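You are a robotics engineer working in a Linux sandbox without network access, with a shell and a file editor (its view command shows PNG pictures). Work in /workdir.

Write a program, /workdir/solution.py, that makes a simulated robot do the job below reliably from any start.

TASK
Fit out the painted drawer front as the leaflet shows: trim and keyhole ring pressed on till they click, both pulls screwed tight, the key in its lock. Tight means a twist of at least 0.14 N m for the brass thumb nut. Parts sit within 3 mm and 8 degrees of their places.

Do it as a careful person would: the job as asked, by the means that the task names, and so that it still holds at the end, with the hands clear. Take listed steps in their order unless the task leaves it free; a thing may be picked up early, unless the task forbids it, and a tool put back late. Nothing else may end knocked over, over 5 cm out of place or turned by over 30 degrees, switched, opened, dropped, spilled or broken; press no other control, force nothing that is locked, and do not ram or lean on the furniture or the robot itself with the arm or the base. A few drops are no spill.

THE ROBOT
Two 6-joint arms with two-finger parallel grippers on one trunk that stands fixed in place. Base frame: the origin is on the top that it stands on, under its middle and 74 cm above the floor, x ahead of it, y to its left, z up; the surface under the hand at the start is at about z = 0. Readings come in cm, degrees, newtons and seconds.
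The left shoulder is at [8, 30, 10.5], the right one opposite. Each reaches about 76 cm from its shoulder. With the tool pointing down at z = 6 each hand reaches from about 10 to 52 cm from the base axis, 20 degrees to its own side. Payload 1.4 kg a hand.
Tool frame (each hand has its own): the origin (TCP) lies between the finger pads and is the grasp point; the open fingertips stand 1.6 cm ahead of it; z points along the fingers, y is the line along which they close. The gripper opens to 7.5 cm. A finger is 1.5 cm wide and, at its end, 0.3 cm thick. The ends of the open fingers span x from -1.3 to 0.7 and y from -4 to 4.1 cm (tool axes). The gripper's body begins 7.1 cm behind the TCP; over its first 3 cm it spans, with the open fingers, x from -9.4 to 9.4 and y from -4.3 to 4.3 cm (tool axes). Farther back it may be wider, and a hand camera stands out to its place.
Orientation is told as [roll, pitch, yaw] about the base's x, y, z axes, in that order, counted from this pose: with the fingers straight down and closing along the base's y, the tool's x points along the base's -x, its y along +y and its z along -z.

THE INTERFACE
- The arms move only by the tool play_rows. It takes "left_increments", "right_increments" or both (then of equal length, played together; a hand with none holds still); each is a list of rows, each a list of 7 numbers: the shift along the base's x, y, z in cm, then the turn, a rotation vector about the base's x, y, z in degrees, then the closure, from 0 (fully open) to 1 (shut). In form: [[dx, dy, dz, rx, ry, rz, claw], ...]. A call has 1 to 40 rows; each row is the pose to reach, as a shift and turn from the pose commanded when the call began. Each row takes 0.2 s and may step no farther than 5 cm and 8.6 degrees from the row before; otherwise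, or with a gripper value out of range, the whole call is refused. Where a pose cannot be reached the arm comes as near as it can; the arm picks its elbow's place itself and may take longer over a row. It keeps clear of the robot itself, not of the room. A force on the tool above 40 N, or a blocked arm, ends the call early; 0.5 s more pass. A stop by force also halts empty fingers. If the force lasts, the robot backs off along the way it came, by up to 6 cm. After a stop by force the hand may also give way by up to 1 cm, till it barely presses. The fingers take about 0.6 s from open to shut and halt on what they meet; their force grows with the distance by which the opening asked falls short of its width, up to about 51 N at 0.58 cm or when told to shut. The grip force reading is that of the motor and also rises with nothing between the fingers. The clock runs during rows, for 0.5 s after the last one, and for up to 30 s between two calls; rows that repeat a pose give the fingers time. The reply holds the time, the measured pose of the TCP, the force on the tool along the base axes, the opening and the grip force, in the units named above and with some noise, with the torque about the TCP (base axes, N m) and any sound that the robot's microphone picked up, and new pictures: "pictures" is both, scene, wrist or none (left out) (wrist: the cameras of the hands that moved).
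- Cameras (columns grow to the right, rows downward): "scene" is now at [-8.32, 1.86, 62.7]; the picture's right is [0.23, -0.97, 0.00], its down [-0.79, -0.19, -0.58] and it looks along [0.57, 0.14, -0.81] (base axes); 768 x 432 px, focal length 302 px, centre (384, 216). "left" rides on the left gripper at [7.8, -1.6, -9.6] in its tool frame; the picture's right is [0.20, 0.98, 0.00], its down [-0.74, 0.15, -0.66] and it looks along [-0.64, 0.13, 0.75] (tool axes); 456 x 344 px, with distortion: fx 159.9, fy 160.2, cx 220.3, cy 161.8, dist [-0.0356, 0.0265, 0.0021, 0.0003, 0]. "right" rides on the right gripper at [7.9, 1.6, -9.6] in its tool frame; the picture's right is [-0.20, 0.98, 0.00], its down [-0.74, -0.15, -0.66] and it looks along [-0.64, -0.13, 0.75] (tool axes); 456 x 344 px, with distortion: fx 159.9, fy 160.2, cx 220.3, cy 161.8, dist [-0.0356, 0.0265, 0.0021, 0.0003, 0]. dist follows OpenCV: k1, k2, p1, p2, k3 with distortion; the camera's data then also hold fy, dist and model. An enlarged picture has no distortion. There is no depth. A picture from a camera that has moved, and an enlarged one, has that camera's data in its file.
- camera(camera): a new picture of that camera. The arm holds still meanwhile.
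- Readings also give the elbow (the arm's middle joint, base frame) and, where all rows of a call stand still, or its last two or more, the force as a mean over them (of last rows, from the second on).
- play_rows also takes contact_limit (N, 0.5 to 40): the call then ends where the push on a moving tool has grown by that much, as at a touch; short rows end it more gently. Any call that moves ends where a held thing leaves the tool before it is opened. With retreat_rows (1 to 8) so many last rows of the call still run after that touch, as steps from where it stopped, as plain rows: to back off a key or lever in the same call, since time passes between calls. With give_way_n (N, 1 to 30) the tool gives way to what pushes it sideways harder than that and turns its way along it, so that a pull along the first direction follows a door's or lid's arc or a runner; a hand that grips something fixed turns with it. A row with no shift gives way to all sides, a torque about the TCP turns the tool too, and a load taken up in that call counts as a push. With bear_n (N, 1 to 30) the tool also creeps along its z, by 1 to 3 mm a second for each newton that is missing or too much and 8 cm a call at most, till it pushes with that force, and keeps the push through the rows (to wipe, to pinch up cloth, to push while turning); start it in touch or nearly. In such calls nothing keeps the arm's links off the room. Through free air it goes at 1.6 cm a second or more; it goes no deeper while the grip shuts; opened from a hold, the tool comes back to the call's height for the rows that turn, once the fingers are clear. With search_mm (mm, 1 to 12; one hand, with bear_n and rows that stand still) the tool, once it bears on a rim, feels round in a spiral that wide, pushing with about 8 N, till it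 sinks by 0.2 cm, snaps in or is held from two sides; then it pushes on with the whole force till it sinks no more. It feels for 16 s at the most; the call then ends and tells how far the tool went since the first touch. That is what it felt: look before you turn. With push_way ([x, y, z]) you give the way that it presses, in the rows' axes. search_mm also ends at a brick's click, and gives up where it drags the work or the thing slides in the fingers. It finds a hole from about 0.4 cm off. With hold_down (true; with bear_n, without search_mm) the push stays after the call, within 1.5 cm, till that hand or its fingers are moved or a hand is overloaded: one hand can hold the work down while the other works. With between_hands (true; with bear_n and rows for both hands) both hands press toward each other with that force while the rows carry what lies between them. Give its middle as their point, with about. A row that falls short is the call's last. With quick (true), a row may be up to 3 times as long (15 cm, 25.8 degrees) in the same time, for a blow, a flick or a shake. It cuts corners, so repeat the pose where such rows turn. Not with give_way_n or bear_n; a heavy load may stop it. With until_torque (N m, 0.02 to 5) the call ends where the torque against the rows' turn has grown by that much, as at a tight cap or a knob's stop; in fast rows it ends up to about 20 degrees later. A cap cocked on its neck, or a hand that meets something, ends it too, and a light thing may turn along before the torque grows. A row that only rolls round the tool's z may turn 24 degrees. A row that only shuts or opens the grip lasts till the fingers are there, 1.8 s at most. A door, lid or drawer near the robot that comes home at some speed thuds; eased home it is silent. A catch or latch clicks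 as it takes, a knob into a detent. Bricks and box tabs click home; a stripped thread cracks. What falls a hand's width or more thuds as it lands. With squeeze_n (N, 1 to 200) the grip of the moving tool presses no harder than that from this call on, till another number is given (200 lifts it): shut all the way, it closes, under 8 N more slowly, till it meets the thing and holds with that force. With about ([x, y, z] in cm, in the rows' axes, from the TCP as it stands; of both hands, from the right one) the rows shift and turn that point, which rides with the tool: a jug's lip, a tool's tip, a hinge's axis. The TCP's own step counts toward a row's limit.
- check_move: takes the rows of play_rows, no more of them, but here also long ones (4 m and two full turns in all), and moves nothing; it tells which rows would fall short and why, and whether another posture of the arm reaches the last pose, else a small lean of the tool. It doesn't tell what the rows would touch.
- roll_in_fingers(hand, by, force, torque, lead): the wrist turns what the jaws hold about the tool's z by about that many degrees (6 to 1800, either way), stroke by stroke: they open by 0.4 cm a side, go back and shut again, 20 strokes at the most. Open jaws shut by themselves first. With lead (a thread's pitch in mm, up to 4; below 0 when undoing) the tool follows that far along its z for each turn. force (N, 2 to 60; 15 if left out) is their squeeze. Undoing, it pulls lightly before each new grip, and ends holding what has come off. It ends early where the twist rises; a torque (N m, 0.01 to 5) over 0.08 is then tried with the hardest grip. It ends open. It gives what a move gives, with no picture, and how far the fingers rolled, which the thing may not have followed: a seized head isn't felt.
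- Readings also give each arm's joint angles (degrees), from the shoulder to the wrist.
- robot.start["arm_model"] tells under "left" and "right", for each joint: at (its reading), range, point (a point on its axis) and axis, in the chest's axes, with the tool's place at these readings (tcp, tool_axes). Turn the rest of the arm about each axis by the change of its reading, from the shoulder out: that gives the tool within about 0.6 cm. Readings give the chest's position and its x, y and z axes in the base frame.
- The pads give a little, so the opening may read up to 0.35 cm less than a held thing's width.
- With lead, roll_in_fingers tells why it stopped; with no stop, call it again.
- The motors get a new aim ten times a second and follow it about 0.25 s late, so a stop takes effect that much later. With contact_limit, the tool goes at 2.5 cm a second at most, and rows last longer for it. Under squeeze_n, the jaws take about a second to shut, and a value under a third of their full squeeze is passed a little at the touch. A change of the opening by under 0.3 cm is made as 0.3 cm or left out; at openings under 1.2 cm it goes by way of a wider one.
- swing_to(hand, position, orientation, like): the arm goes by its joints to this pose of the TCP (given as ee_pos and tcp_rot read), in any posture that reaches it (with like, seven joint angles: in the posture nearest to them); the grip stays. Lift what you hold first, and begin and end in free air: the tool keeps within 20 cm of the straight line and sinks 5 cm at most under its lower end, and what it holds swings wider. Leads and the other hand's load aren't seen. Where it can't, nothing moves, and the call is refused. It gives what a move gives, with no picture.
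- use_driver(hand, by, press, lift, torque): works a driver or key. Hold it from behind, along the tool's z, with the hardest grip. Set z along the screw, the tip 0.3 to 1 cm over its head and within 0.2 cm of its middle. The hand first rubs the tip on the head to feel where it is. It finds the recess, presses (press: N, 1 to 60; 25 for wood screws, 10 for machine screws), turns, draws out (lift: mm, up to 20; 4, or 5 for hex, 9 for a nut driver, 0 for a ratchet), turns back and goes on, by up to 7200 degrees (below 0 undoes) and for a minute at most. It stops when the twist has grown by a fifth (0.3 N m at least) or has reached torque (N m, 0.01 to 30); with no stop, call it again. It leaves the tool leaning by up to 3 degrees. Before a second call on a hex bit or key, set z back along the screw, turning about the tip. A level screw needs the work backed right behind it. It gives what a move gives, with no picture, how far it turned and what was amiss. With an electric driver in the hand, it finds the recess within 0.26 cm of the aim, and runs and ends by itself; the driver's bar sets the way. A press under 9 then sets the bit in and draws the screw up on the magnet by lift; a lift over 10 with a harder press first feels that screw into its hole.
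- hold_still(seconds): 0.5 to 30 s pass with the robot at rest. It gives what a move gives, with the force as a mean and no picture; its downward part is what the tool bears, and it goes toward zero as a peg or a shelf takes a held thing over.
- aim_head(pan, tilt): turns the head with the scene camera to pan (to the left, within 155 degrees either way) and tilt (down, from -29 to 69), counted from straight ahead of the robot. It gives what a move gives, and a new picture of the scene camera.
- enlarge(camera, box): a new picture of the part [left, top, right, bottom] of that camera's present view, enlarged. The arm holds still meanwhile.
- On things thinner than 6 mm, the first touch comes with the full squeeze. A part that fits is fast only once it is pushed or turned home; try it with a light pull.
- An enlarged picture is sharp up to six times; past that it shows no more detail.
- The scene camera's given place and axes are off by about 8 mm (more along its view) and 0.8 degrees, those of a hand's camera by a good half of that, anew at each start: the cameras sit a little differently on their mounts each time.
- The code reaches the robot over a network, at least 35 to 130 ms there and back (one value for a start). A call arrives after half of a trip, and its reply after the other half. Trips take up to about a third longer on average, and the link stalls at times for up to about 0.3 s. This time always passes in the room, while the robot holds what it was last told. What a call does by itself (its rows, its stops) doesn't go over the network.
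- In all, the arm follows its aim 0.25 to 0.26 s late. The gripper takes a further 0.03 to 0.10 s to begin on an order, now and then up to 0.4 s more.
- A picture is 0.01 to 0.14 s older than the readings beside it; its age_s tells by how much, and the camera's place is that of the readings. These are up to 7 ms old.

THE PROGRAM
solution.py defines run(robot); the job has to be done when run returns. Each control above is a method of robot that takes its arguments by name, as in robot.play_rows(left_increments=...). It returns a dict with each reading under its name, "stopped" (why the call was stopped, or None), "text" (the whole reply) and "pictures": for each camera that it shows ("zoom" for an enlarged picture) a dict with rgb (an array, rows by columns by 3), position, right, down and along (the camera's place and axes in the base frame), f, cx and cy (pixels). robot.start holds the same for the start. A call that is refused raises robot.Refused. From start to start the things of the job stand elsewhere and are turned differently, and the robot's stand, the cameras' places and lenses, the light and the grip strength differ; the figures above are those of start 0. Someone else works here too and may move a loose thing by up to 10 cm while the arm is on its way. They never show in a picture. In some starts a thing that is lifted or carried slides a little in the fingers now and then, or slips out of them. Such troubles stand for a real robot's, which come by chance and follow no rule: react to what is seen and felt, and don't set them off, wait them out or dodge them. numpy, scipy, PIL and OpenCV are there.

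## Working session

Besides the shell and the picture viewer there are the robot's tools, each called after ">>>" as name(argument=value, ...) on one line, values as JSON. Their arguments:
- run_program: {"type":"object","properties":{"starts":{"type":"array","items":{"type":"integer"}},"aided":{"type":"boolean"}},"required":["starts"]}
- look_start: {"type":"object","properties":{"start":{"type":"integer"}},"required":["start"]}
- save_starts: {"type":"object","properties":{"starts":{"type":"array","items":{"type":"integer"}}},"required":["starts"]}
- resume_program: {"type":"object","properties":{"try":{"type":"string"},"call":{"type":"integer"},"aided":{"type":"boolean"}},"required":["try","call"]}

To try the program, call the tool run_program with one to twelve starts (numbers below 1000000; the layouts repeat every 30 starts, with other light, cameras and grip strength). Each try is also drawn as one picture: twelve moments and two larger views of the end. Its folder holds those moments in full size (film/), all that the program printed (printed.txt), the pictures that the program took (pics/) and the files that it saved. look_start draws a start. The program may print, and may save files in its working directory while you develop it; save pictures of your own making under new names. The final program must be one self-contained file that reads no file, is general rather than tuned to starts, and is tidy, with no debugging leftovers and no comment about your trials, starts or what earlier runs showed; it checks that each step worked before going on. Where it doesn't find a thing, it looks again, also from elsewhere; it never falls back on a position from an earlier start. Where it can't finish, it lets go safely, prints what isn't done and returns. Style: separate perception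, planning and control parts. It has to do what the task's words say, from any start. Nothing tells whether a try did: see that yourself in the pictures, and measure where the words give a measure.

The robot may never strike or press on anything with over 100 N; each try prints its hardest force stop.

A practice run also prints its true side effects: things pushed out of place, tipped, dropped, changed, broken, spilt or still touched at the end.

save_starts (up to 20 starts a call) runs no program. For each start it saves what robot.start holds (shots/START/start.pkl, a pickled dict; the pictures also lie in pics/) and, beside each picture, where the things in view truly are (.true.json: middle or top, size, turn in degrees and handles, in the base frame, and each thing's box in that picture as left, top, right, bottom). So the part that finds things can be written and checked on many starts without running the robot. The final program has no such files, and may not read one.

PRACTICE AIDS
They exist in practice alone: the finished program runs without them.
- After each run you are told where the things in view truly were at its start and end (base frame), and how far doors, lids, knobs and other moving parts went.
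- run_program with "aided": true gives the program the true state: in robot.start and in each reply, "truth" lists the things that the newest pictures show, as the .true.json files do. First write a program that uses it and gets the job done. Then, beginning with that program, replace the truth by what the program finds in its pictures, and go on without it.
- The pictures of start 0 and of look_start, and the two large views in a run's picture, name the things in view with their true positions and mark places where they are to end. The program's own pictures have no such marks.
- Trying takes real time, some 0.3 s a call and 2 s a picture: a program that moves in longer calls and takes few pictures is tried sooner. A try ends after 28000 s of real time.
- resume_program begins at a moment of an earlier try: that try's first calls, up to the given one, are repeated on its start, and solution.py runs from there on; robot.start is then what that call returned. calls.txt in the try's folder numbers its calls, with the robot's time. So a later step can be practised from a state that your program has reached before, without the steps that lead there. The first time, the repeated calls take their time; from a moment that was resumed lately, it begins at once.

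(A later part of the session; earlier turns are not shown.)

>>> run_program(starts=[30,31,32,33,34,35,36,37,38,39,40], aided=true)

```text
start 30: the program ran to its end; ended at 226 s after 229 calls; force stops 0; side effects: none; picture: runs/027_start30/film.png
truly, at the start (base frame, cm): brass back plate middle [22.0, 36.5, 2.9], turned -90.0 degrees; brass bail pull middle [28.1, 35.5, 2.2], turned -90.0 degrees; brass back plate middle [22.0, -32.5, 2.9], turned -90.0 degrees; brass bail pull middle [28.1, -31.5, 2.2], turned -90.0 degrees; drawer key middle [49.5, -36.5, 4.3], turned -90.0 degrees; long moulding middle [43.8, 2.0, 2.1], turned -90.0 degrees; short moulding middle [40.0, 31.0, 2.1], turned -90.0 degrees; left carved leaf middle [35.6, 39.8, 2.0], turned 154.0 degrees; corner rosette middle [42.9, 25.6, 2.1], turned 111.0 degrees; corner rosette middle [49.3, 33.5, 2.1], turned -90.0 degrees; brass thumb nut middle [44.5, 35.5, 2.6], turned 90.0 degrees; brass thumb nut middle [27.9, 46.6, 1.1], turned 173.0 degrees; long moulding middle [48.6, 2.0, 2.1], turned -90.0 degrees; short moulding middle [14.6, -20.5, 0.7], turned -170.0 degrees; right carved leaf middle [38.1, -38.1, 2.0], turned -33.0 degrees; corner rosette middle [44.0, -24.0, 2.1], turned 53.0 degrees
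truly, at the end (base frame, cm): brass back plate middle [22.0, 36.5, 2.9], turned -90.0 degrees; brass bail pull middle [28.1, 35.5, 2.2], turned -90.0 degrees; brass back plate middle [22.0, -32.5, 2.9], turned -90.0 degrees; brass bail pull middle [28.1, -31.5, 2.2], turned -90.0 degrees; drawer key middle [29.6, 1.9, 5.1], turned -90.0 degrees; long moulding middle [43.8, 2.0, 2.1], turned -90.0 degrees; short moulding middle [40.0, 31.0, 2.1], turned -90.0 degrees; left carved leaf middle [35.6, 39.8, 2.0], turned 154.0 degrees; corner rosette middle [42.9, 25.6, 2.1], turned 111.0 degrees; corner rosette middle [49.3, 33.5, 2.1], turned -90.0 degrees; brass thumb nut middle [44.5, 35.5, 2.6], turned 90.0 degrees; brass thumb nut middle [27.9, 46.6, 1.1], turned 173.0 degrees; long moulding middle [48.6, 2.0, 2.1], turned -90.0 degrees; short moulding middle [14.6, -20.5, 0.7], turned -170.0 degrees; right carved leaf middle [38.1, -38.1, 2.0], turned -33.0 degrees; corner rosette middle [44.0, -24.0, 2.1], turned 53.0 degrees
left: 
setbacks 2 t 226 calls 229 cpu 55 rss 217

start 31: the program ran to its end; ended at 367 s after 406 calls; force stops 0; side effects: none; picture: runs/027_start31/film.png
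truly, at the start (base frame, cm): brass back plate middle [22.0, 51.5, 2.9], turned -90.0 degrees; brass bail pull middle [28.1, 50.5, 2.2], turned -90.0 degrees; brass back plate middle [22.0, -17.5, 2.9], turned -90.0 degrees; brass bail pull middle [28.1, -16.5, 2.2], turned -90.0 degrees; drawer key middle [49.5, -21.5, 4.3], turned -90.0 degrees; long moulding middle [43.8, 17.0, 2.1], turned -90.0 degrees; short moulding middle [40.0, 46.0, 2.1], turned -90.0 degrees; left carved leaf middle [37.3, 55.5, 2.0], turned -90.0 degrees; corner rosette middle [48.5, 42.0, 2.1], turned -90.0 degrees; corner rosette middle [49.3, 48.5, 2.1], turned -90.0 degrees; brass thumb nut middle [52.8, 43.6, 1.2], turned -164.0 degrees; brass thumb nut middle [49.7, 62.6, 1.0], turned 36.0 degrees; long moulding middle [48.6, 17.0, 2.1], turned -90.0 degrees; short moulding middle [40.0, -12.0, 2.1], turned -90.0 degrees; right carved leaf middle [37.3, -21.5, 2.0], turned -90.0 degrees; corner rosette middle [50.3, -11.1, 2.1], turned -79.0 degrees
truly, at the end (base frame, cm): brass back plate middle [22.0, 51.5, 2.9], turned -90.0 degrees; brass bail pull middle [28.1, 50.5, 2.2], turned -90.0 degrees; brass back plate middle [22.0, -17.5, 2.9], turned -90.0 degrees; brass bail pull middle [28.1, -16.5, 2.2], turned -90.0 degrees; drawer key middle [52.7, -30.1, 0.3], turned 18.0 degrees; long moulding middle [43.8, 17.0, 2.1], turned -90.0 degrees; short moulding middle [40.0, 46.0, 2.1], turned -90.0 degrees; left carved leaf middle [37.3, 55.5, 2.0], turned -90.0 degrees; corner rosette middle [48.5, 42.0, 2.1], turned -90.0 degrees; corner rosette middle [49.3, 48.5, 2.1], turned -90.0 degrees; brass thumb nut middle [52.8, 43.6, 1.2], turned -164.0 degrees; brass thumb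 nut middle [49.7, 62.6, 1.0], turned 36.0 degrees; long moulding middle [48.6, 17.0, 2.1], turned -90.0 degrees; short moulding middle [40.0, -12.0, 2.1], turned -90.0 degrees; right carved leaf middle [37.3, -21.5, 2.0], turned -90.0 degrees; corner rosette middle [50.3, -11.1, 2.1], turned -78.0 degrees
left: K
setbacks 5 t 367 calls 406 cpu 63 rss 243

start 32: the program ran to its end; ended at 220 s after 158 calls; force stops 0; side effects: none; picture: runs/027_start32/film.png
truly, at the start (base frame, cm): brass back plate middle [17.0, 41.5, 2.9], turned -90.0 degrees; brass bail pull middle [23.1, 40.5, 2.2], turned -90.0 degrees; brass back plate middle [17.0, -27.5, 2.9], turned -90.0 degrees; brass bail pull middle [23.1, -26.5, 2.2], turned -90.0 degrees; drawer key middle [44.5, -31.5, 4.3], turned -90.0 degrees; long moulding middle [38.8, 7.0, 2.1], turned -90.0 degrees; short moulding middle [35.0, 36.0, 2.1], turned -90.0 degrees; left carved leaf middle [32.3, 45.5, 2.0], turned -90.0 degrees; corner rosette middle [43.5, 32.0, 2.1], turned -90.0 degrees; corner rosette middle [44.3, 38.5, 2.1], turned -90.0 degrees; brass thumb nut middle [38.8, 51.6, 1.1], turned 3.0 degrees; brass thumb nut middle [37.8, 32.5, 2.6], turned -104.0 degrees; long moulding middle [43.6, 7.0, 2.1], turned -90.0 degrees; short moulding middle [35.0, -22.0, 2.1], turned -90.0 degrees; right carved leaf middle [32.2, -33.2, 2.0], turned -52.0 degrees; corner rosette middle [46.0, -19.4, 2.1], turned -6.0 degrees
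truly, at the end (base frame, cm): brass back plate middle [17.0, 41.5, 2.9], turned -90.0 degrees; brass bail pull middle [23.1, 40.5, 2.2], turned -90.0 degrees; brass back plate middle [17.0, -27.5, 2.9], turned -90.0 degrees; brass bail pull middle [23.1, -26.5, 2.2], turned -90.0 degrees; drawer key middle [24.7, 7.1, 5.1], turned 90.0 degrees; long moulding middle [38.8, 7.0, 2.1], turned -90.0 degrees; short moulding middle [35.0, 36.0, 2.1], turned -90.0 degrees; left carved leaf middle [32.3, 45.5, 2.0], turned -90.0 degrees; corner rosette middle [43.5, 32.0, 2.1], turned -90.0 degrees; corner rosette middle [44.3, 38.5, 2.1], turned -90.0 degrees; brass thumb nut middle [38.8, 51.6, 1.1], turned 3.0 degrees; brass thumb nut middle [37.8, 32.5, 2.6], turned -104.0 degrees; long moulding middle [43.6, 7.0, 2.1], turned -90.0 degrees; short moulding middle [35.0, -22.0, 2.1], turned -90.0 degrees; right carved leaf middle [32.2, -33.2, 2.0], turned -52.0 degrees; corner rosette middle [46.0, -19.4, 2.1], turned -6.0 degrees
left: 
setbacks 3 t 220 calls 158 cpu 46 rss 220

start 33: the program ran to its end; ended at 114 s after 93 calls; force stops 0; side effects: none; picture: runs/027_start33/film.png
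truly, at the start (base frame, cm): brass back plate middle [22.0, 46.5, 2.9], turned -90.0 degrees; brass bail pull middle [28.1, 45.5, 2.2], turned -90.0 degrees; brass back plate middle [22.0, -22.5, 2.9], turned -90.0 degrees; brass bail pull middle [28.1, -21.5, 2.2], turned -90.0 degrees; drawer key middle [49.5, -26.5, 4.3], turned -90.0 degrees; long moulding middle [43.8, 12.0, 2.1], turned -90.0 degrees; short moulding middle [40.0, 41.0, 2.1], turned -90.0 degrees; left carved leaf middle [37.3, 50.5, 2.0], turned -90.0 degrees; corner rosette middle [47.6, 36.5, 2.1], turned -162.0 degrees; corner rosette middle [41.5, 36.3, 2.1], turned 171.0 degrees; brass thumb nut middle [38.0, 44.6, 2.6], turned -82.0 degrees; brass thumb nut middle [44.3, 55.2, 1.2], turned -101.0 degrees; long moulding middle [48.6, 12.0, 2.1], turned -90.0 degrees; short moulding middle [40.0, -17.0, 2.1], turned -90.0 degrees; right carved leaf middle [38.1, -24.6, 2.0], turned 75.0 degrees; corner rosette middle [50.6, -13.6, 2.1], turned -74.0 degrees
truly, at the end (base frame, cm): brass back plate middle [22.0, 46.5, 2.9], turned -90.0 degrees; brass bail pull middle [28.1, 45.5, 2.2], turned -90.0 degrees; brass back plate middle [22.0, -22.5, 2.9], turned -90.0 degrees; brass bail pull middle [28.1, -21.5, 2.2], turned -90.0 degrees; drawer key middle [29.8, 11.9, 5.1], turned -93.0 degrees; long moulding middle [43.8, 12.0, 2.1], turned -90.0 degrees; short moulding middle [40.0, 41.0, 2.1], turned -90.0 degrees; left carved leaf middle [37.3, 50.5, 2.0], turned -90.0 degrees; corner rosette middle [47.6, 36.5, 2.1], turned -162.0 degrees; corner rosette middle [41.5, 36.3, 2.1], turned 171.0 degrees; brass thumb nut middle [38.0, 44.6, 2.6], turned -82.0 degrees; brass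 thumb nut middle [44.3, 55.2, 1.2], turned -101.0 degrees; long moulding middle [48.6, 12.0, 2.1], turned -90.0 degrees; short moulding middle [40.0, -17.0, 2.1], turned -90.0 degrees; right carved leaf middle [38.1, -24.6, 2.0], turned 75.0 degrees; corner rosette middle [50.6, -13.6, 2.1], turned -74.0 degrees
left: 
setbacks 1 t 114 calls 93 cpu 26 rss 213

start 34: the program ran to its end; ended at 543 s after 499 calls; force stops 0; side effects: none; picture: runs/027_start34/film.png
truly, at the start (base frame, cm): brass back plate middle [22.0, 56.5, 2.9], turned -90.0 degrees; brass bail pull middle [28.1, 55.5, 2.2], turned -90.0 degrees; brass back plate middle [22.0, -12.5, 2.9], turned -90.0 degrees; brass bail pull middle [28.1, -11.5, 2.2], turned -90.0 degrees; drawer key middle [49.5, -16.5, 4.3], turned -90.0 degrees; long moulding middle [43.8, 22.0, 2.1], turned -90.0 degrees; short moulding middle [40.0, 51.0, 2.1], turned -90.0 degrees; left carved leaf middle [37.3, 60.5, 2.0], turned -90.0 degrees; corner rosette middle [48.5, 47.0, 2.1], turned -90.0 degrees; corner rosette middle [49.3, 53.5, 2.1], turned -90.0 degrees; brass thumb nut middle [44.5, 55.5, 2.6], turned 90.0 degrees; brass thumb nut middle [46.8, 67.0, 0.9], turned -121.0 degrees; long moulding middle [48.6, 22.0, 2.1], turned -90.0 degrees; short moulding middle [40.0, -7.0, 2.1], turned -90.0 degrees; right carved leaf middle [36.0, -15.3, 2.0], turned 103.0 degrees; corner rosette middle [49.5, -2.6, 2.1], turned -157.0 degrees
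truly, at the end (base frame, cm): brass back plate middle [22.0, 56.5, 2.9], turned -90.0 degrees; brass bail pull middle [28.1, 55.5, 2.2], turned -90.0 degrees; brass back plate middle [22.0, -12.5, 2.9], turned -90.0 degrees; brass bail pull middle [28.1, -11.5, 2.2], turned -90.0 degrees; drawer key middle [29.5, 21.9, 5.1], turned -91.0 degrees; long moulding middle [43.8, 22.0, 2.1], turned -90.0 degrees; short moulding middle [40.0, 51.0, 2.1], turned -90.0 degrees; left carved leaf middle [37.3, 60.5, 2.0], turned -90.0 degrees; corner rosette middle [48.5, 47.0, 2.1], turned -90.0 degrees; corner rosette middle [49.3, 53.5, 2.1], turned -90.0 degrees; brass thumb nut middle [44.5, 55.5, 2.6], turned 90.0 degrees; brass thumb nut middle [46.8, 67.0, 0.9], turned -121.0 degrees; long moulding middle [48.6, 22.0, 2.1], turned -90.0 degrees; short moulding middle [40.0, -7.0, 2.1], turned -90.0 degrees; right carved leaf middle [36.0, -15.3, 2.0], turned 103.0 degrees; corner rosette middle [49.5, -2.6, 2.1], turned -157.0 degrees
left: K
setbacks 8 t 543 calls 499 cpu 93 rss 241

start 35: the program ran to its end; ended at 428 s after 486 calls; force stops 0; side effects: none; picture: runs/027_start35/film.png
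truly, at the start (base frame, cm): brass back plate middle [22.0, 16.5, 2.9], turned -90.0 degrees; brass bail pull middle [28.1, 15.5, 2.2], turned -90.0 degrees; brass back plate middle [22.0, -52.5, 2.9], turned -90.0 degrees; brass bail pull middle [28.1, -51.5, 2.2], turned -90.0 degrees; drawer key middle [49.5, -56.5, 4.3], turned -90.0 degrees; long moulding middle [43.8, -18.0, 2.1], turned -90.0 degrees; short moulding middle [40.0, 11.0, 2.1], turned -90.0 degrees; left carved leaf middle [37.3, 20.5, 2.0], turned -90.0 degrees; corner rosette middle [48.5, 7.0, 2.1], turned -90.0 degrees; corner rosette middle [49.3, 13.5, 2.1], turned -90.0 degrees; brass thumb nut middle [54.1, 26.6, 1.1], turned -164.0 degrees; brass thumb nut middle [29.8, 25.4, 1.2], turned 51.0 degrees; long moulding middle [48.6, -18.0, 2.1], turned -90.0 degrees; short moulding middle [15.4, -54.7, 1.4], turned 146.0 degrees; right carved leaf middle [37.8, -58.4, 2.0], turned 29.0 degrees; corner rosette middle [48.5, -43.0, 2.1], turned -90.0 degrees
truly, at the end (base frame, cm): brass back plate middle [22.0, 16.5, 2.9], turned -90.0 degrees; brass bail pull middle [28.1, 15.5, 2.2], turned -90.0 degrees; brass back plate middle [22.0, -52.5, 2.9], turned -90.0 degrees; brass bail pull middle [28.1, -51.5, 2.2], turned -90.0 degrees; drawer key middle [51.7, -53.9, 1.6], turned -60.0 degrees; long moulding middle [43.8, -18.0, 2.1], turned -90.0 degrees; short moulding middle [40.0, 11.0, 2.1], turned -90.0 degrees; left carved leaf middle [37.3, 20.5, 2.0], turned -90.0 degrees; corner rosette middle [48.5, 7.0, 2.1], turned -90.0 degrees; corner rosette middle [49.3, 13.5, 2.1], turned -90.0 degrees; brass thumb nut middle [54.1, 26.6, 1.1], turned -164.0 degrees; brass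 thumb nut middle [29.8, 25.4, 1.2], turned 51.0 degrees; long moulding middle [48.6, -18.0, 2.1], turned -90.0 degrees; short moulding middle [15.4, -54.7, 1.4], turned 146.0 degrees; right carved leaf middle [37.8, -58.4, 2.0], turned 29.0 degrees; corner rosette middle [48.5, -43.0, 2.1], turned -90.0 degrees
left: K
setbacks 8 t 428 calls 486 cpu 87 rss 244

start 36: the program ran to its end; ended at 442 s after 423 calls; force stops 0; side effects: none; picture: runs/027_start36/film.png
truly, at the start (base frame, cm): brass back plate middle [22.0, 56.5, 2.9], turned -90.0 degrees; brass bail pull middle [28.1, 55.5, 2.2], turned -90.0 degrees; brass back plate middle [22.0, -12.5, 2.9], turned -90.0 degrees; brass bail pull middle [28.1, -11.5, 2.2], turned -90.0 degrees; drawer key middle [49.5, -16.5, 4.3], turned -90.0 degrees; long moulding middle [43.8, 22.0, 2.1], turned -90.0 degrees; short moulding middle [40.0, 51.0, 2.1], turned -90.0 degrees; left carved leaf middle [37.3, 60.5, 2.0], turned -90.0 degrees; corner rosette middle [48.5, 47.0, 2.1], turned -90.0 degrees; corner rosette middle [49.3, 53.5, 2.1], turned -90.0 degrees; brass thumb nut middle [49.1, 65.2, 1.2], turned 153.0 degrees; brass thumb nut middle [41.1, 46.7, 2.6], turned 164.0 degrees; long moulding middle [48.6, 22.0, 2.1], turned -90.0 degrees; short moulding middle [40.0, -7.0, 2.1], turned -90.0 degrees; right carved leaf middle [37.3, -16.5, 2.0], turned -90.0 degrees; corner rosette middle [43.8, -2.4, 2.1], turned -42.0 degrees
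truly, at the end (base frame, cm): brass back plate middle [22.0, 56.5, 2.9], turned -90.0 degrees; brass bail pull middle [28.1, 55.5, 2.2], turned -90.0 degrees; brass back plate middle [22.0, -12.5, 2.9], turned -90.0 degrees; brass bail pull middle [28.1, -11.5, 2.2], turned -90.0 degrees; drawer key middle [47.7, -0.5, 2.0], turned -18.0 degrees; long moulding middle [43.8, 22.0, 2.1], turned -90.0 degrees; short moulding middle [40.0, 51.0, 2.1], turned -90.0 degrees; left carved leaf middle [37.3, 60.5, 2.0], turned -90.0 degrees; corner rosette middle [48.5, 47.0, 2.1], turned -90.0 degrees; corner rosette middle [49.3, 53.5, 2.1], turned -90.0 degrees; brass thumb nut middle [49.1, 65.2, 1.2], turned 153.0 degrees; brass thumb nut middle [41.1, 46.7, 2.6], turned 164.0 degrees; long moulding middle [48.9, 21.9, 2.1], turned -88.0 degrees; short moulding middle [40.0, -7.0, 2.1], turned -90.0 degrees; right carved leaf middle [37.3, -16.6, 2.0], turned -90.0 degrees; corner rosette middle [43.8, -2.4, 2.1], turned -42.0 degrees
left: K
setbacks 4 t 442 calls 423 cpu 69 rss 244

start 37: the program ran to its end; ended at 101 s after 100 calls; force stops 0; side effects: none; picture: runs/027_start37/film.png
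truly, at the start (base frame, cm): brass back plate middle [22.0, 46.5, 2.9], turned -90.0 degrees; brass bail pull middle [28.1, 45.5, 2.2], turned -90.0 degrees; brass back plate middle [22.0, -22.5, 2.9], turned -90.0 degrees; brass bail pull middle [28.1, -21.5, 2.2], turned -90.0 degrees; drawer key middle [49.5, -26.5, 4.3], turned -90.0 degrees; long moulding middle [43.8, 12.0, 2.1], turned -90.0 degrees; short moulding middle [40.0, 41.0, 2.1], turned -90.0 degrees; left carved leaf middle [36.9, 52.0, 2.0], turned 52.0 degrees; corner rosette middle [45.1, 36.2, 2.1], turned 95.0 degrees; corner rosette middle [50.2, 44.7, 2.1], turned -69.0 degrees; brass thumb nut middle [53.9, 38.8, 1.1], turned -93.0 degrees; brass thumb nut middle [44.5, 51.0, 2.6], turned 90.0 degrees; long moulding middle [48.6, 12.0, 2.1], turned -90.0 degrees; short moulding middle [40.0, -17.0, 2.1], turned -90.0 degrees; right carved leaf middle [37.3, -26.5, 2.0], turned -90.0 degrees; corner rosette middle [48.5, -13.0, 2.1], turned -90.0 degrees
truly, at the end (base frame, cm): brass back plate middle [22.0, 46.5, 2.9], turned -90.0 degrees; brass bail pull middle [28.1, 45.5, 2.2], turned -90.0 degrees; brass back plate middle [22.0, -22.5, 2.9], turned -90.0 degrees; brass bail pull middle [28.1, -21.5, 2.2], turned -90.0 degrees; drawer key middle [49.5, -26.5, 4.3], turned -90.0 degrees; long moulding middle [45.6, 12.2, 2.1], turned -91.0 degrees; short moulding middle [40.0, 41.0, 2.1], turned -90.0 degrees; left carved leaf middle [36.9, 52.0, 2.0], turned 52.0 degrees; corner rosette middle [45.1, 36.2, 2.1], turned 95.0 degrees; corner rosette middle [50.2, 44.7, 2.1], turned -69.0 degrees; brass thumb nut middle [53.9, 38.8, 1.1], turned -93.0 degrees; brass thumb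 nut middle [44.5, 51.0, 2.6], turned 90.0 degrees; long moulding middle [36.3, 12.0, 4.1], turned -90.0 degrees; short moulding middle [40.0, -17.0, 2.1], turned -90.0 degrees; right carved leaf middle [37.3, -26.5, 2.0], turned -90.0 degrees; corner rosette middle [48.5, -13.0, 2.1], turned -90.0 degrees
left: 
setbacks 1 t 101 calls 100 cpu 23 rss 216

start 38: the program ran to its end; ended at 603 s after 581 calls; force stops 0; side effects: none; picture: runs/027_start38/film.png
truly, at the start (base frame, cm): brass back plate middle [22.0, 36.5, 2.9], turned -90.0 degrees; brass bail pull middle [28.1, 35.5, 2.2], turned -90.0 degrees; brass back plate middle [22.0, -32.5, 2.9], turned -90.0 degrees; brass bail pull middle [28.1, -31.5, 2.2], turned -90.0 degrees; drawer key middle [49.5, -36.5, 4.3], turned -90.0 degrees; long moulding middle [43.8, 2.0, 2.1], turned -90.0 degrees; short moulding middle [40.0, 31.0, 2.1], turned -90.0 degrees; left carved leaf middle [37.3, 40.5, 2.0], turned -90.0 degrees; corner rosette middle [48.5, 27.0, 2.1], turned -90.0 degrees; corner rosette middle [49.3, 33.5, 2.1], turned -90.0 degrees; brass thumb nut middle [50.2, 45.3, 1.2], turned 27.0 degrees; long moulding middle [48.6, 2.0, 2.1], turned -90.0 degrees; short moulding middle [40.0, -27.0, 2.1], turned -90.0 degrees; right carved leaf middle [37.3, -36.5, 2.0], turned -90.0 degrees; corner rosette middle [48.5, -23.0, 2.1], turned -90.0 degrees; corner rosette middle [49.3, -29.5, 2.1], turned -90.0 degrees
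truly, at the end (base frame, cm): brass back plate middle [22.0, 36.5, 2.9], turned -90.0 degrees; brass bail pull middle [28.1, 35.5, 2.2], turned -90.0 degrees; brass back plate middle [22.0, -32.5, 2.9], turned -90.0 degrees; brass bail pull middle [28.1, -31.5, 2.2], turned -90.0 degrees; drawer key middle [49.5, -36.5, 4.3], turned -90.0 degrees; long moulding middle [43.8, 2.0, 2.1], turned -90.0 degrees; short moulding middle [35.8, 27.0, 3.5], turned -90.0 degrees; left carved leaf middle [37.3, 40.5, 2.0], turned -90.0 degrees; corner rosette middle [48.5, 27.0, 2.1], turned -90.0 degrees; corner rosette middle [49.3, 33.5, 2.1], turned -90.0 degrees; brass thumb nut middle [50.2, 45.3, 1.2], turned 27.0 degrees; long moulding middle [48.6, 2.0, 2.1], turned -90.0 degrees; short moulding middle [29.2, -20.1, 4.1], turned -91.0 degrees; right carved leaf middle [37.3, -36.5, 2.0], turned -90.0 degrees; corner rosette middle [48.5, -23.0, 2.1], turned -90.0 degrees; corner rosette middle [49.3, -29.5, 2.1], turned -90.0 degrees
left: S
setbacks 11 t 603 calls 581 cpu 165 rss 247

start 39: the program ran to its end; ended at 256 s after 238 calls; force stops 0; side effects: none; picture: runs/027_start39/film.png
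truly, at the start (base frame, cm): brass back plate middle [17.0, 41.5, 2.9], turned -90.0 degrees; brass bail pull middle [23.1, 40.5, 2.2], turned -90.0 degrees; brass back plate middle [17.0, -27.5, 2.9], turned -90.0 degrees; brass bail pull middle [23.1, -26.5, 2.2], turned -90.0 degrees; drawer key middle [44.5, -31.5, 4.3], turned -90.0 degrees; long moulding middle [38.8, 7.0, 2.1], turned -90.0 degrees; short moulding middle [35.0, 36.0, 2.1], turned -90.0 degrees; left carved leaf middle [32.3, 45.5, 2.0], turned -90.0 degrees; corner rosette middle [43.5, 32.0, 2.1], turned -90.0 degrees; corner rosette middle [39.0, 41.1, 2.1], turned 91.0 degrees; brass thumb nut middle [44.3, 50.2, 1.2], turned -65.0 degrees; brass thumb nut middle [39.5, 46.0, 2.6], turned 90.0 degrees; long moulding middle [43.6, 7.0, 2.1], turned -90.0 degrees; short moulding middle [35.0, -22.0, 2.1], turned -90.0 degrees; right carved leaf middle [30.7, -31.9, 2.0], turned 169.0 degrees; corner rosette middle [43.5, -18.0, 2.1], turned -90.0 degrees
truly, at the end (base frame, cm): brass back plate middle [17.0, 41.5, 2.9], turned -90.0 degrees; brass bail pull middle [23.1, 40.5, 2.2], turned -90.0 degrees; brass back plate middle [17.0, -27.5, 2.9], turned -90.0 degrees; brass bail pull middle [23.1, -26.5, 2.2], turned -90.0 degrees; drawer key middle [44.5, -31.5, 4.3], turned -90.0 degrees; long moulding middle [31.3, 7.0, 4.1], turned -90.0 degrees; short moulding middle [30.3, 34.8, 2.1], turned 90.0 degrees; left carved leaf middle [32.3, 45.5, 2.0], turned -90.0 degrees; corner rosette middle [43.5, 32.0, 2.1], turned -90.0 degrees; corner rosette middle [39.0, 41.1, 2.1], turned 91.0 degrees; brass thumb nut middle [44.3, 50.2, 1.2], turned -65.0 degrees; brass thumb nut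 middle [39.5, 46.0, 2.6], turned 90.0 degrees; long moulding middle [41.3, 6.4, 2.2], turned -89.0 degrees; short moulding middle [24.2, -15.1, 4.1], turned -90.0 degrees; right carved leaf middle [30.7, -31.9, 2.0], turned 169.0 degrees; corner rosette middle [43.5, -18.0, 2.1], turned -90.0 degrees
left: 
setbacks 3 t 256 calls 238 cpu 49 rss 247

start 40: the program ran to its end; ended at 172 s after 170 calls; force stops 0; side effects: none; picture: runs/027_start40/film.png
truly, at the start (base frame, cm): brass back plate middle [17.0, 46.5, 2.9], turned -90.0 degrees; brass bail pull middle [23.1, 45.5, 2.2], turned -90.0 degrees; brass back plate middle [17.0, -22.5, 2.9], turned -90.0 degrees; brass bail pull middle [23.1, -21.5, 2.2], turned -90.0 degrees; drawer key middle [44.5, -26.5, 4.3], turned -90.0 degrees; long moulding middle [38.8, 12.0, 2.1], turned -90.0 degrees; short moulding middle [35.0, 41.0, 2.1], turned -90.0 degrees; left carved leaf middle [32.3, 50.5, 2.0], turned -90.0 degrees; corner rosette middle [43.5, 37.0, 2.1], turned -90.0 degrees; corner rosette middle [45.4, 45.0, 2.1], turned 175.0 degrees; brass thumb nut middle [46.5, 55.4, 1.1], turned 169.0 degrees; brass thumb nut middle [39.1, 46.8, 2.6], turned 57.0 degrees; long moulding middle [43.6, 12.0, 2.1], turned -90.0 degrees; short moulding middle [32.9, -16.3, 2.1], turned 103.0 degrees; right carved leaf middle [32.3, -26.5, 2.0], turned -90.0 degrees; corner rosette middle [43.5, -13.0, 2.1], turned -90.0 degrees
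truly, at the end (base frame, cm): brass back plate middle [17.0, 46.5, 2.9], turned -90.0 degrees; brass bail pull middle [23.1, 45.5, 2.2], turned -90.0 degrees; brass back plate middle [17.0, -22.5, 2.9], turned -90.0 degrees; brass bail pull middle [23.1, -21.5, 2.2], turned -90.0 degrees; drawer key middle [44.5, -26.5, 4.3], turned -90.0 degrees; long moulding middle [38.8, 12.0, 2.1], turned -90.0 degrees; short moulding middle [24.2, 34.1, 4.1], turned -90.0 degrees; left carved leaf middle [32.3, 50.5, 2.0], turned -90.0 degrees; corner rosette middle [43.5, 37.0, 2.1], turned -90.0 degrees; corner rosette middle [45.4, 45.0, 2.1], turned 175.0 degrees; brass thumb nut middle [46.5, 55.4, 1.1], turned 169.0 degrees; brass thumb nut middle [39.1, 46.8, 2.6], turned 57.0 degrees; long moulding middle [43.6, 12.0, 2.1], turned -90.0 degrees; short moulding middle [24.2, -10.1, 4.1], turned 90.0 degrees; right carved leaf middle [32.3, -26.5, 2.0], turned -90.0 degrees; corner rosette middle [43.5, -13.0, 2.1], turned -90.0 degrees
left: 
setbacks 2 t 172 calls 170 cpu 26 rss 225
```

```bash
cd /workdir && cp -r src src_027; for s in 30 31 32 33; do echo "--- $s"; awk '/=====/{f=1} f' runs/027_start$s/trace.txt | grep -v "watch\|travel\|look loc\|search_near\|PRINT\|overview\|known\|survey: *$\|kept_from\|sink\|wriggle\|heed\|BACK OFF\|calibrate" | awk '{if($1 ~ /^[0-9]+$/){$2="";$3=""};print}' | sed -E 's/\[ /[/g; s/ \]/]/g; s/([^0-9])0\.([0-9])/\1.\2/g; s/loc\[[^]]*\]//; s/ d \[.*//; s/ F\[.*gap/ gap/; s/  +/ /g' | cut -c1-150 | head -42; done
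```

```text
--- 30
7 ===== key cpu 11 rss 203
10 plan key [20.3 -38.5 -2.] y0 t0 q1.00 right cost 2.3 take [20.3 -38.4 2.94] y-90 l8 -> seat [.4 0. -1.2] y180 t0 [.4 -.1 3.74] y90 l8 .9s
13 LOOSEN
13 measure m.39/.95 -> key [20.18 -38.51 -2.] y-1 t2 q.78
13 plan key [20.18 -38.51 -2.] y-1 t2 q.78 right cost 2.4 take [20.31 -38.36 2.94] y-91 l8 -> seat [.4 0. -1.2] y180 t0 [.4 -.1 3.74] y90 l8 .1s
16 measure m.80 -> key [20.26 -38.51 -1.99] y-1 t1 q.67
19 descend True miss [.02 .03 -.18] gap1.87 g.0 s[0. 0. 0.]
20 set_gap .00 [20.4 -38.32 2.99] y-90 l9 gap.44 g51.1 s[-.06 -0. -.22]
21 DROP l key [20.42 -38.55 .6]
23 SETBACK the held thing left the tool
24 set_gap 1.00 [20.44 -38.32 5.58] y-90 l9 gap.99 g.1 s[0. 0. 0.]
 thumb nut [15.43 -33.48 -2.19] y151 t0 q.92 
 thumb nut [15.44 -39.03 -2.18] y149 t0 q.88 
 rosette [22.76 -26.98 -2.38] y9 t41 q.60 
 short moulding [-14.58 -22.49 -3.37] y-170 t1 q.97 
 short moulding [10.9 29.07 -2.08] y-90 t1 q.97 
 long moulding [14.63 -0. -2. ] y-180 t0 q.97 
 long moulding [19.44 -0. -2. ] y-180 t0 q.96 
 bail [ 1.05 -33.54 -1.59] y-0 t0 q.95 
 bail [1.08 33.57 -1.62] y-0 t1 q.94 
 right leaf [ 9.03 -40.25 -2.1] y56 t0 q.94 
 left leaf [6.5 37.86 -2.06] y-116 t1 q.93 
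 keyhole ring [20.36 38.53 -2.03] y-143 t0 q.92 
 thumb nut [-1.48 43.42 -2.28] y-152 t93 q.90 
 back plate [-7.21 34.48 -1.16] y180 t0 q.90 
 back plate [-7.2 -34.48 -1.16] y-180 t1 q.89 
 rosette [13.74 23.61 -2.02] y-158 t0 q.87 
 thumb nut [15.48 33.62 -2.14] y-146 t1 q.86 
 rosette [20.14 31.52 -2.01] y-135 t0 q.86 
 rosette [14.84 -26.01 -2.02] y-171 t0 q.85 
 rosette [22.8 -27.03 -2.36] y10 t42 q.64 
 rosette [14.83 -25.97 -2.14] y-172 t1 q.93 
 rosette [22.62 -27. -2.36] y9 t42 q.63 
 right leaf [ 8.91 -40.27 -2.08] y57 t0 q.95 
 rosette [22.76 -27.01 -2.34] y11 t41 q.68 
 rosette [22.66 -27.01 -2.33] y15 t41 q.65 
 long moulding [14.59 -.03 -1.99] y-180 t0 q.98 
 long moulding [19.38 -.03 -1.97] y-180 t1 q.97 
 rosette [22.72 -27.05 -2.33] y15 t41 q.61 
67 LOOSEN
 bail [ 1.19 -33.57 -1.68] y-0 t1 q.87 
 back plate [-7.14 -34.26 -1.24] y-179 t0 q.84 
--- 31
30 ===== key cpu 17 rss 219
34 plan key [20.3 -38.5 -2.] y0 t0 q1.00 right cost 7.4 take [20.3 -38.72 2.88] y90 l30 -> seat [.4 0. -1.2] y0 t0 [.4 -.22 3.68] y90 l30 .7s
37 measure m.86 -> key [20.28 -38.49 -2.] y-1 t1 q.65
37 plan key [20.28 -38.49 -2.] y-1 t1 q.65 right cost 3.2 take [20.32 -38.69 2.9] y88 l23 -> seat [.4 0. -1.2] y0 t0 [.4 -.18 3.7] y90 l22 .1s
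40 measure m.85 -> key [20.29 -38.5 -2.] y0 t0 q.79
43 descend True miss [.01 .09 .03] gap1.84 g.1 s[0. 0. 0.]
44 set_gap .00 [20.27 -38.58 2.83] y90 l22 gap.43 g52.3 s[.05 .02 .1]
45 DROP l key [20.3 -38.51 .16]
46 HEARD thud
47 SETBACK the held thing left the tool
48 set_gap 1.00 [20.31 -38.62 4.92] y90 l22 gap1.01 g.0 s[0. .02 -.06]
 thumb nut [15.35 -39. -2.12] y153 t0 q.92 
 thumb nut [15.78 -34.97 -2.15] y160 t1 q.92 
 rosette [22.22 -33.83 -2. ] y-168 t1 q.86 
 rosette [21.12 -28.15 -2.02] y-169 t1 q.85 
 long moulding [14.62 .01 -1.98] y-180 t0 q.98 
 short moulding [10.93 -29.03 -2.12] y-90 t0 q.98 
 long moulding [19.44 .01 -2. ] y-180 t0 q.97 
 right leaf [ 8.24 -38.62 -2.12] y-0 t0 q.97 
 bail [ 1.05 -33.52 -1.57] y-0 t0 q.95 
 back plate [-7.21 -34.48 -1.17] y-180 t1 q.88 
 long moulding [14.62 .03 -1.97] y180 t0 q.99 
 short moulding [10.79 -28.98 -2.01] y-90 t0 q.98 
 bail [ .96 -33.45 -1.51] y-0 t0 q.96 
 right leaf [ 8.15 -38.51 -2.03] y-0 t1 q.93 
 back plate [-7.15 -34.45 -1.21] y-179 t0 q.91 
 long moulding [19.5 .04 -1.97] y-180 t4 q.96 
 key [ 8.46 -57.13 -2.6] y-55 t90 q.32 
101 plan key [8.46 -57.13 -2.6] y-55 t90 q.32 right cost 70.4 aside .48 take [3.86 -60.02 -1.13] y-129 l44 -> seat [.4 0. -1.2] y0 t0 [-1.05 0. 4.22] 
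104 measure m.95 -> key [9.26 -57.13 -2.21] y-54 t100 q.07
108 SETBACK the key isn't where it was seen
109 set_gap 4.80 [3.95 -59.91 4.16] y-128 l44 gap4.81 g.1 s[-.04 0. .02]
 rosette [19.37 25.09 -2.09] y180 t0 q.87 
168 plan key [20.3 -38.5 -2.] y0 t0 q1.00 right cost 8.0 take [20.3 -38.68 2.9] y90 l22 -> seat [.4 0. -1.2] y0 t0 [.4 -.18 3.7] y90 l22 .1s
171 measure m.84 -> key [20.19 -38.45 -2.] y12 t6 q.30
 key [20.19 -38.45 -2. ] y12 t6 q.30 
 key [20.26 -38.49 -2. ] y0 t2 q.41 
175 SETBACK the key isn't where it was seen
176 set_gap 2.87 [20.55 -38.8 7.77] y90 l22 gap2.88 g.1 s[.02 -.07 .21]
279 plan key [20.3 -38.5 -2.] y0 t0 q1.00 right cost 11.0 take [20.3 -38.68 2.9] y90 l22 -> seat [.4 0. -1.2] y0 t0 [.4 -.18 3.7] y90 l22 1.9s
282 measure m.84 -> key [20.2 -38.45 -2.] y13 t6 q.32
286 SETBACK the key isn't where it was seen
--- 32
28 ===== key cpu 18 rss 220
32 plan key [20.3 -38.5 -2.] y0 t0 q1.00 right cost 2.3 take [20.3 -38.4 2.94] y-90 l8 -> seat [.4 0. -1.2] y180 t0 [.4 -.1 3.74] y90 l8 .7s
35 measure m.91 -> key [20.28 -38.5 -2.] y-0 t1 q.66
35 plan key [20.28 -38.5 -2.] y-0 t1 q.66 right cost .8 take [20.32 -38.37 2.94] y-90 l8 -> seat [.4 0. -1.2] y180 t0 [.4 -.1 3.74] y90 l8 .1s
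38 measure m.90 -> key [20.27 -38.51 -2.] y-1 t1 q.62
41 descend True miss [-.07 -.13 -.15] gap1.86 g.1 s[0. 0. 0.]
42 set_gap .00 [20.37 -38.37 2.78] y-90 l8 gap.42 g50.2 s[-.11 -.12 .01]
46 DROP t key [3.14 -2.39 3.66]
48 SETBACK the held thing left the tool
49 set_gap 1.00 [3.19 -2.44 8.46] y76 l7 gap.99 g.0 s[0. 0. 0.]
 long moulding [14.56 -.03 -1.96] y180 t0 q.94 
 key [4.12 -2.69 .26] y144 t91 q.69 
57 plan key [4.12 -2.69 .35] y144 t91 q.69 left cost 57.3 take [8.65 -2.02 1.62] y9 l1 -> STOP [3.55 -4.49 .35] y-60 t90 [5.83 -8.43 1.7] y-60 l0 1.8s
60 measure m.94 -> key [4.05 -2.76 .25] y-80 t90 q.73
 key [4.05 -2.76 .25] y-80 t90 q.73 
60 plan key [4.05 -2.76 .25] y-80 t90 q.73 left cost 55.0 take [8.54 -2.04 1.6] y9 l0 -> STOP [3.55 -4.49 .35] y-60 t90 [5.83 -8.43 1.7] y-60 l0 1.8s
63 measure m.93 -> key [4.07 -2.76 .2] y32 t90 q.74
65 descend True miss [-.02 -.08 -.07] gap3.8 g.5 s[0. 0. 0.]
66 set_gap .00 [8.57 -2.1 1.51] y9 l1 gap2.24 g50.5 s[-.04 -.02 .01]
75 set_gap 4.80 [5.75 -8.37 1.52] y-59 l0 gap4.86 g.1 s[.04 -.01 .11]
77 plan key [3.55 -4.49 .35] y-60 t90 q1.00 right cost 37.1 take [6.26 -9.18 1.8] y-60 l38 -> seat [.4 0. -1.2] y0 t0 [-1.05 0. 4.22] y0 l52 1.7s
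80 measure m.91 -> key [3.44 -4.43 .23] y-99 t89 q.88
 key [3.44 -4.43 .23] y-99 t89 q.88 
80 plan key [3.44 -4.43 .23] y-99 t89 q.88 right cost 35.0 take [6.17 -9.08 1.75] y-60 l37 -> seat [.4 0. -1.2] y0 t0 [-1.05 0. 4.22] y0 l52 1.7s
83 measure m.88 -> key [3.44 -4.43 .24] y-9 t89 q.93
86 descend True miss [-.02 -.04 .17] gap3.76 g.1 s[0. 0. 0.]
87 HEARD None stopped in row 2 (right hand): the held thing left the tool; the commanded pose is now the measured one
87 set_gap .00 [6.16 -9.08 1.83] y-59 l37 gap.0 g38.3 s[0. 0. 0.]
87 SETBACK the fingers have missed the key
88 set_gap 1.00 [6.17 -9.12 1.81] y-59 l37 gap.99 g.0 s[-.01 .04 .02]
 rosette [21.77 -26.37 -1.97] y174 t0 q.90 
 key [ 1.6 -10.03 .2] y79 t89 q.44 
96 plan key [1.6 -10.03 .2] y79 t89 q.44 left cost 38.0 take [4.17 -5.28 1.74] y62 l37 -> seat [.4 0. -1.2] y0 t0 [-1.05 0. 4.22] y0 l52 1.6s
99 measure m.93 -> key [1.5 -9.93 .11] y80 t87 q.57
 key [1.5 -9.93 .11] y80 t87 q.57 
99 plan key [1.5 -9.93 .12] y80 t87 q.57 left cost 35.3 take [4.26 -5.2 1.76] y61 l42 -> seat [.4 0. -1.2] y0 t0 [-.93 0. 4.36] y0 l45 1.6s
102 measure m.95 -> key [1.5 -9.94 .05] y121 t87 q.58
105 descend True miss [.13 -.19 .37] gap3.84 g.1 s[0. 0. 0.]
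106 set_gap .00 [4.09 -5.07 2.19] y68 l43 gap.0 g34.5 s[.37 -.36 -.15]
106 SETBACK the fingers have missed the key
108 set_gap 1.00 [3.96 -4.94 2.21] y66 l42 gap.99 g.1 s[.04 -.05 .03]
 key [3.6 -1.03 .22] y-67 t89 q.81 
--- 33
28 ===== key cpu 15 rss 213
32 plan key [20.3 -38.5 -2.] y0 t0 q1.00 right cost 3.5 take [20.3 -38.36 2.93] y-90 l15 -> seat [.4 0. -1.2] y180 t0 [.4 -.14 3.73] y90 l15 .7s
35 measure m.78 -> key [20.27 -38.5 -2.] y-1 t0 q.57
35 plan key [20.27 -38.5 -2.] y-1 t0 q.57 right cost 1.8 take [20.3 -38.35 2.93] y-91 l15 -> seat [.4 0. -1.2] y180 t0 [.4 -.14 3.73] y90 l15 .1s
38 measure m.79 -> key [20.29 -38.5 -1.99] y-0 t0 q.59
40 descend True miss [-.05 -.12 -.25] gap1.87 g.0 s[0. 0. 0.]
41 set_gap .00 [20.32 -38.49 2.79] y-90 l15 gap.43 g55.0 s[-.08 0. -.11]
45 DROP t key [3.73 -4.08 2.95]
47 SETBACK the held thing left the tool
48 set_gap 1.00 [3.86 -3.83 7.45] y70 l13 gap1.0 g.0 s[.04 -.02 .34]
 long moulding [14.71 .01 -1.93] y180 t2 q.97 
 key [3.76 -4.13 .19] y24 t89 q.82 
56 plan key [3.76 -4.13 .2] y24 t89 q.82 left cost 37.2 take [4.55 1.2 1.76] y80 l36 -> seat [.4 0. -1.2] y0 t0 [-1.05 0. 4.22] y0 l52 1.8s
59 measure m.94 -> key [3.62 -4.19 .22] y57 t88 q.90
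59 plan key [3.62 -4.19 .22] y57 t88 q.90 left cost 34.7 take [4.55 1.1 1.83] y79 l36 -> seat [.4 0. -1.2] y0 t0 [-1.05 0. 4.22] y0 l52 1.7s
62 measure m.93 -> key [3.63 -4.2 .22] y160 t89 q.84
63 descend True miss [-.13 -.05 -0.] gap3.8 g.1 s[0. 0. 0.]
64 set_gap .00 [4.55 1.02 1.77] y84 l37 gap2.24 g54.8 s[0. .02 -.01]
87 press 16 clicked False [.31 0. -.35] gap2.24 g54.7 s[-.38 .08 -2.03]
89 set_gap 4.80 [-.81 .06 3.65] y1 l54 gap4.84 g.1 s[-.03 -.03 .27]
92 measure m.84 -> key [.36 -.03 -1.15] y-3 t4 q.74
```

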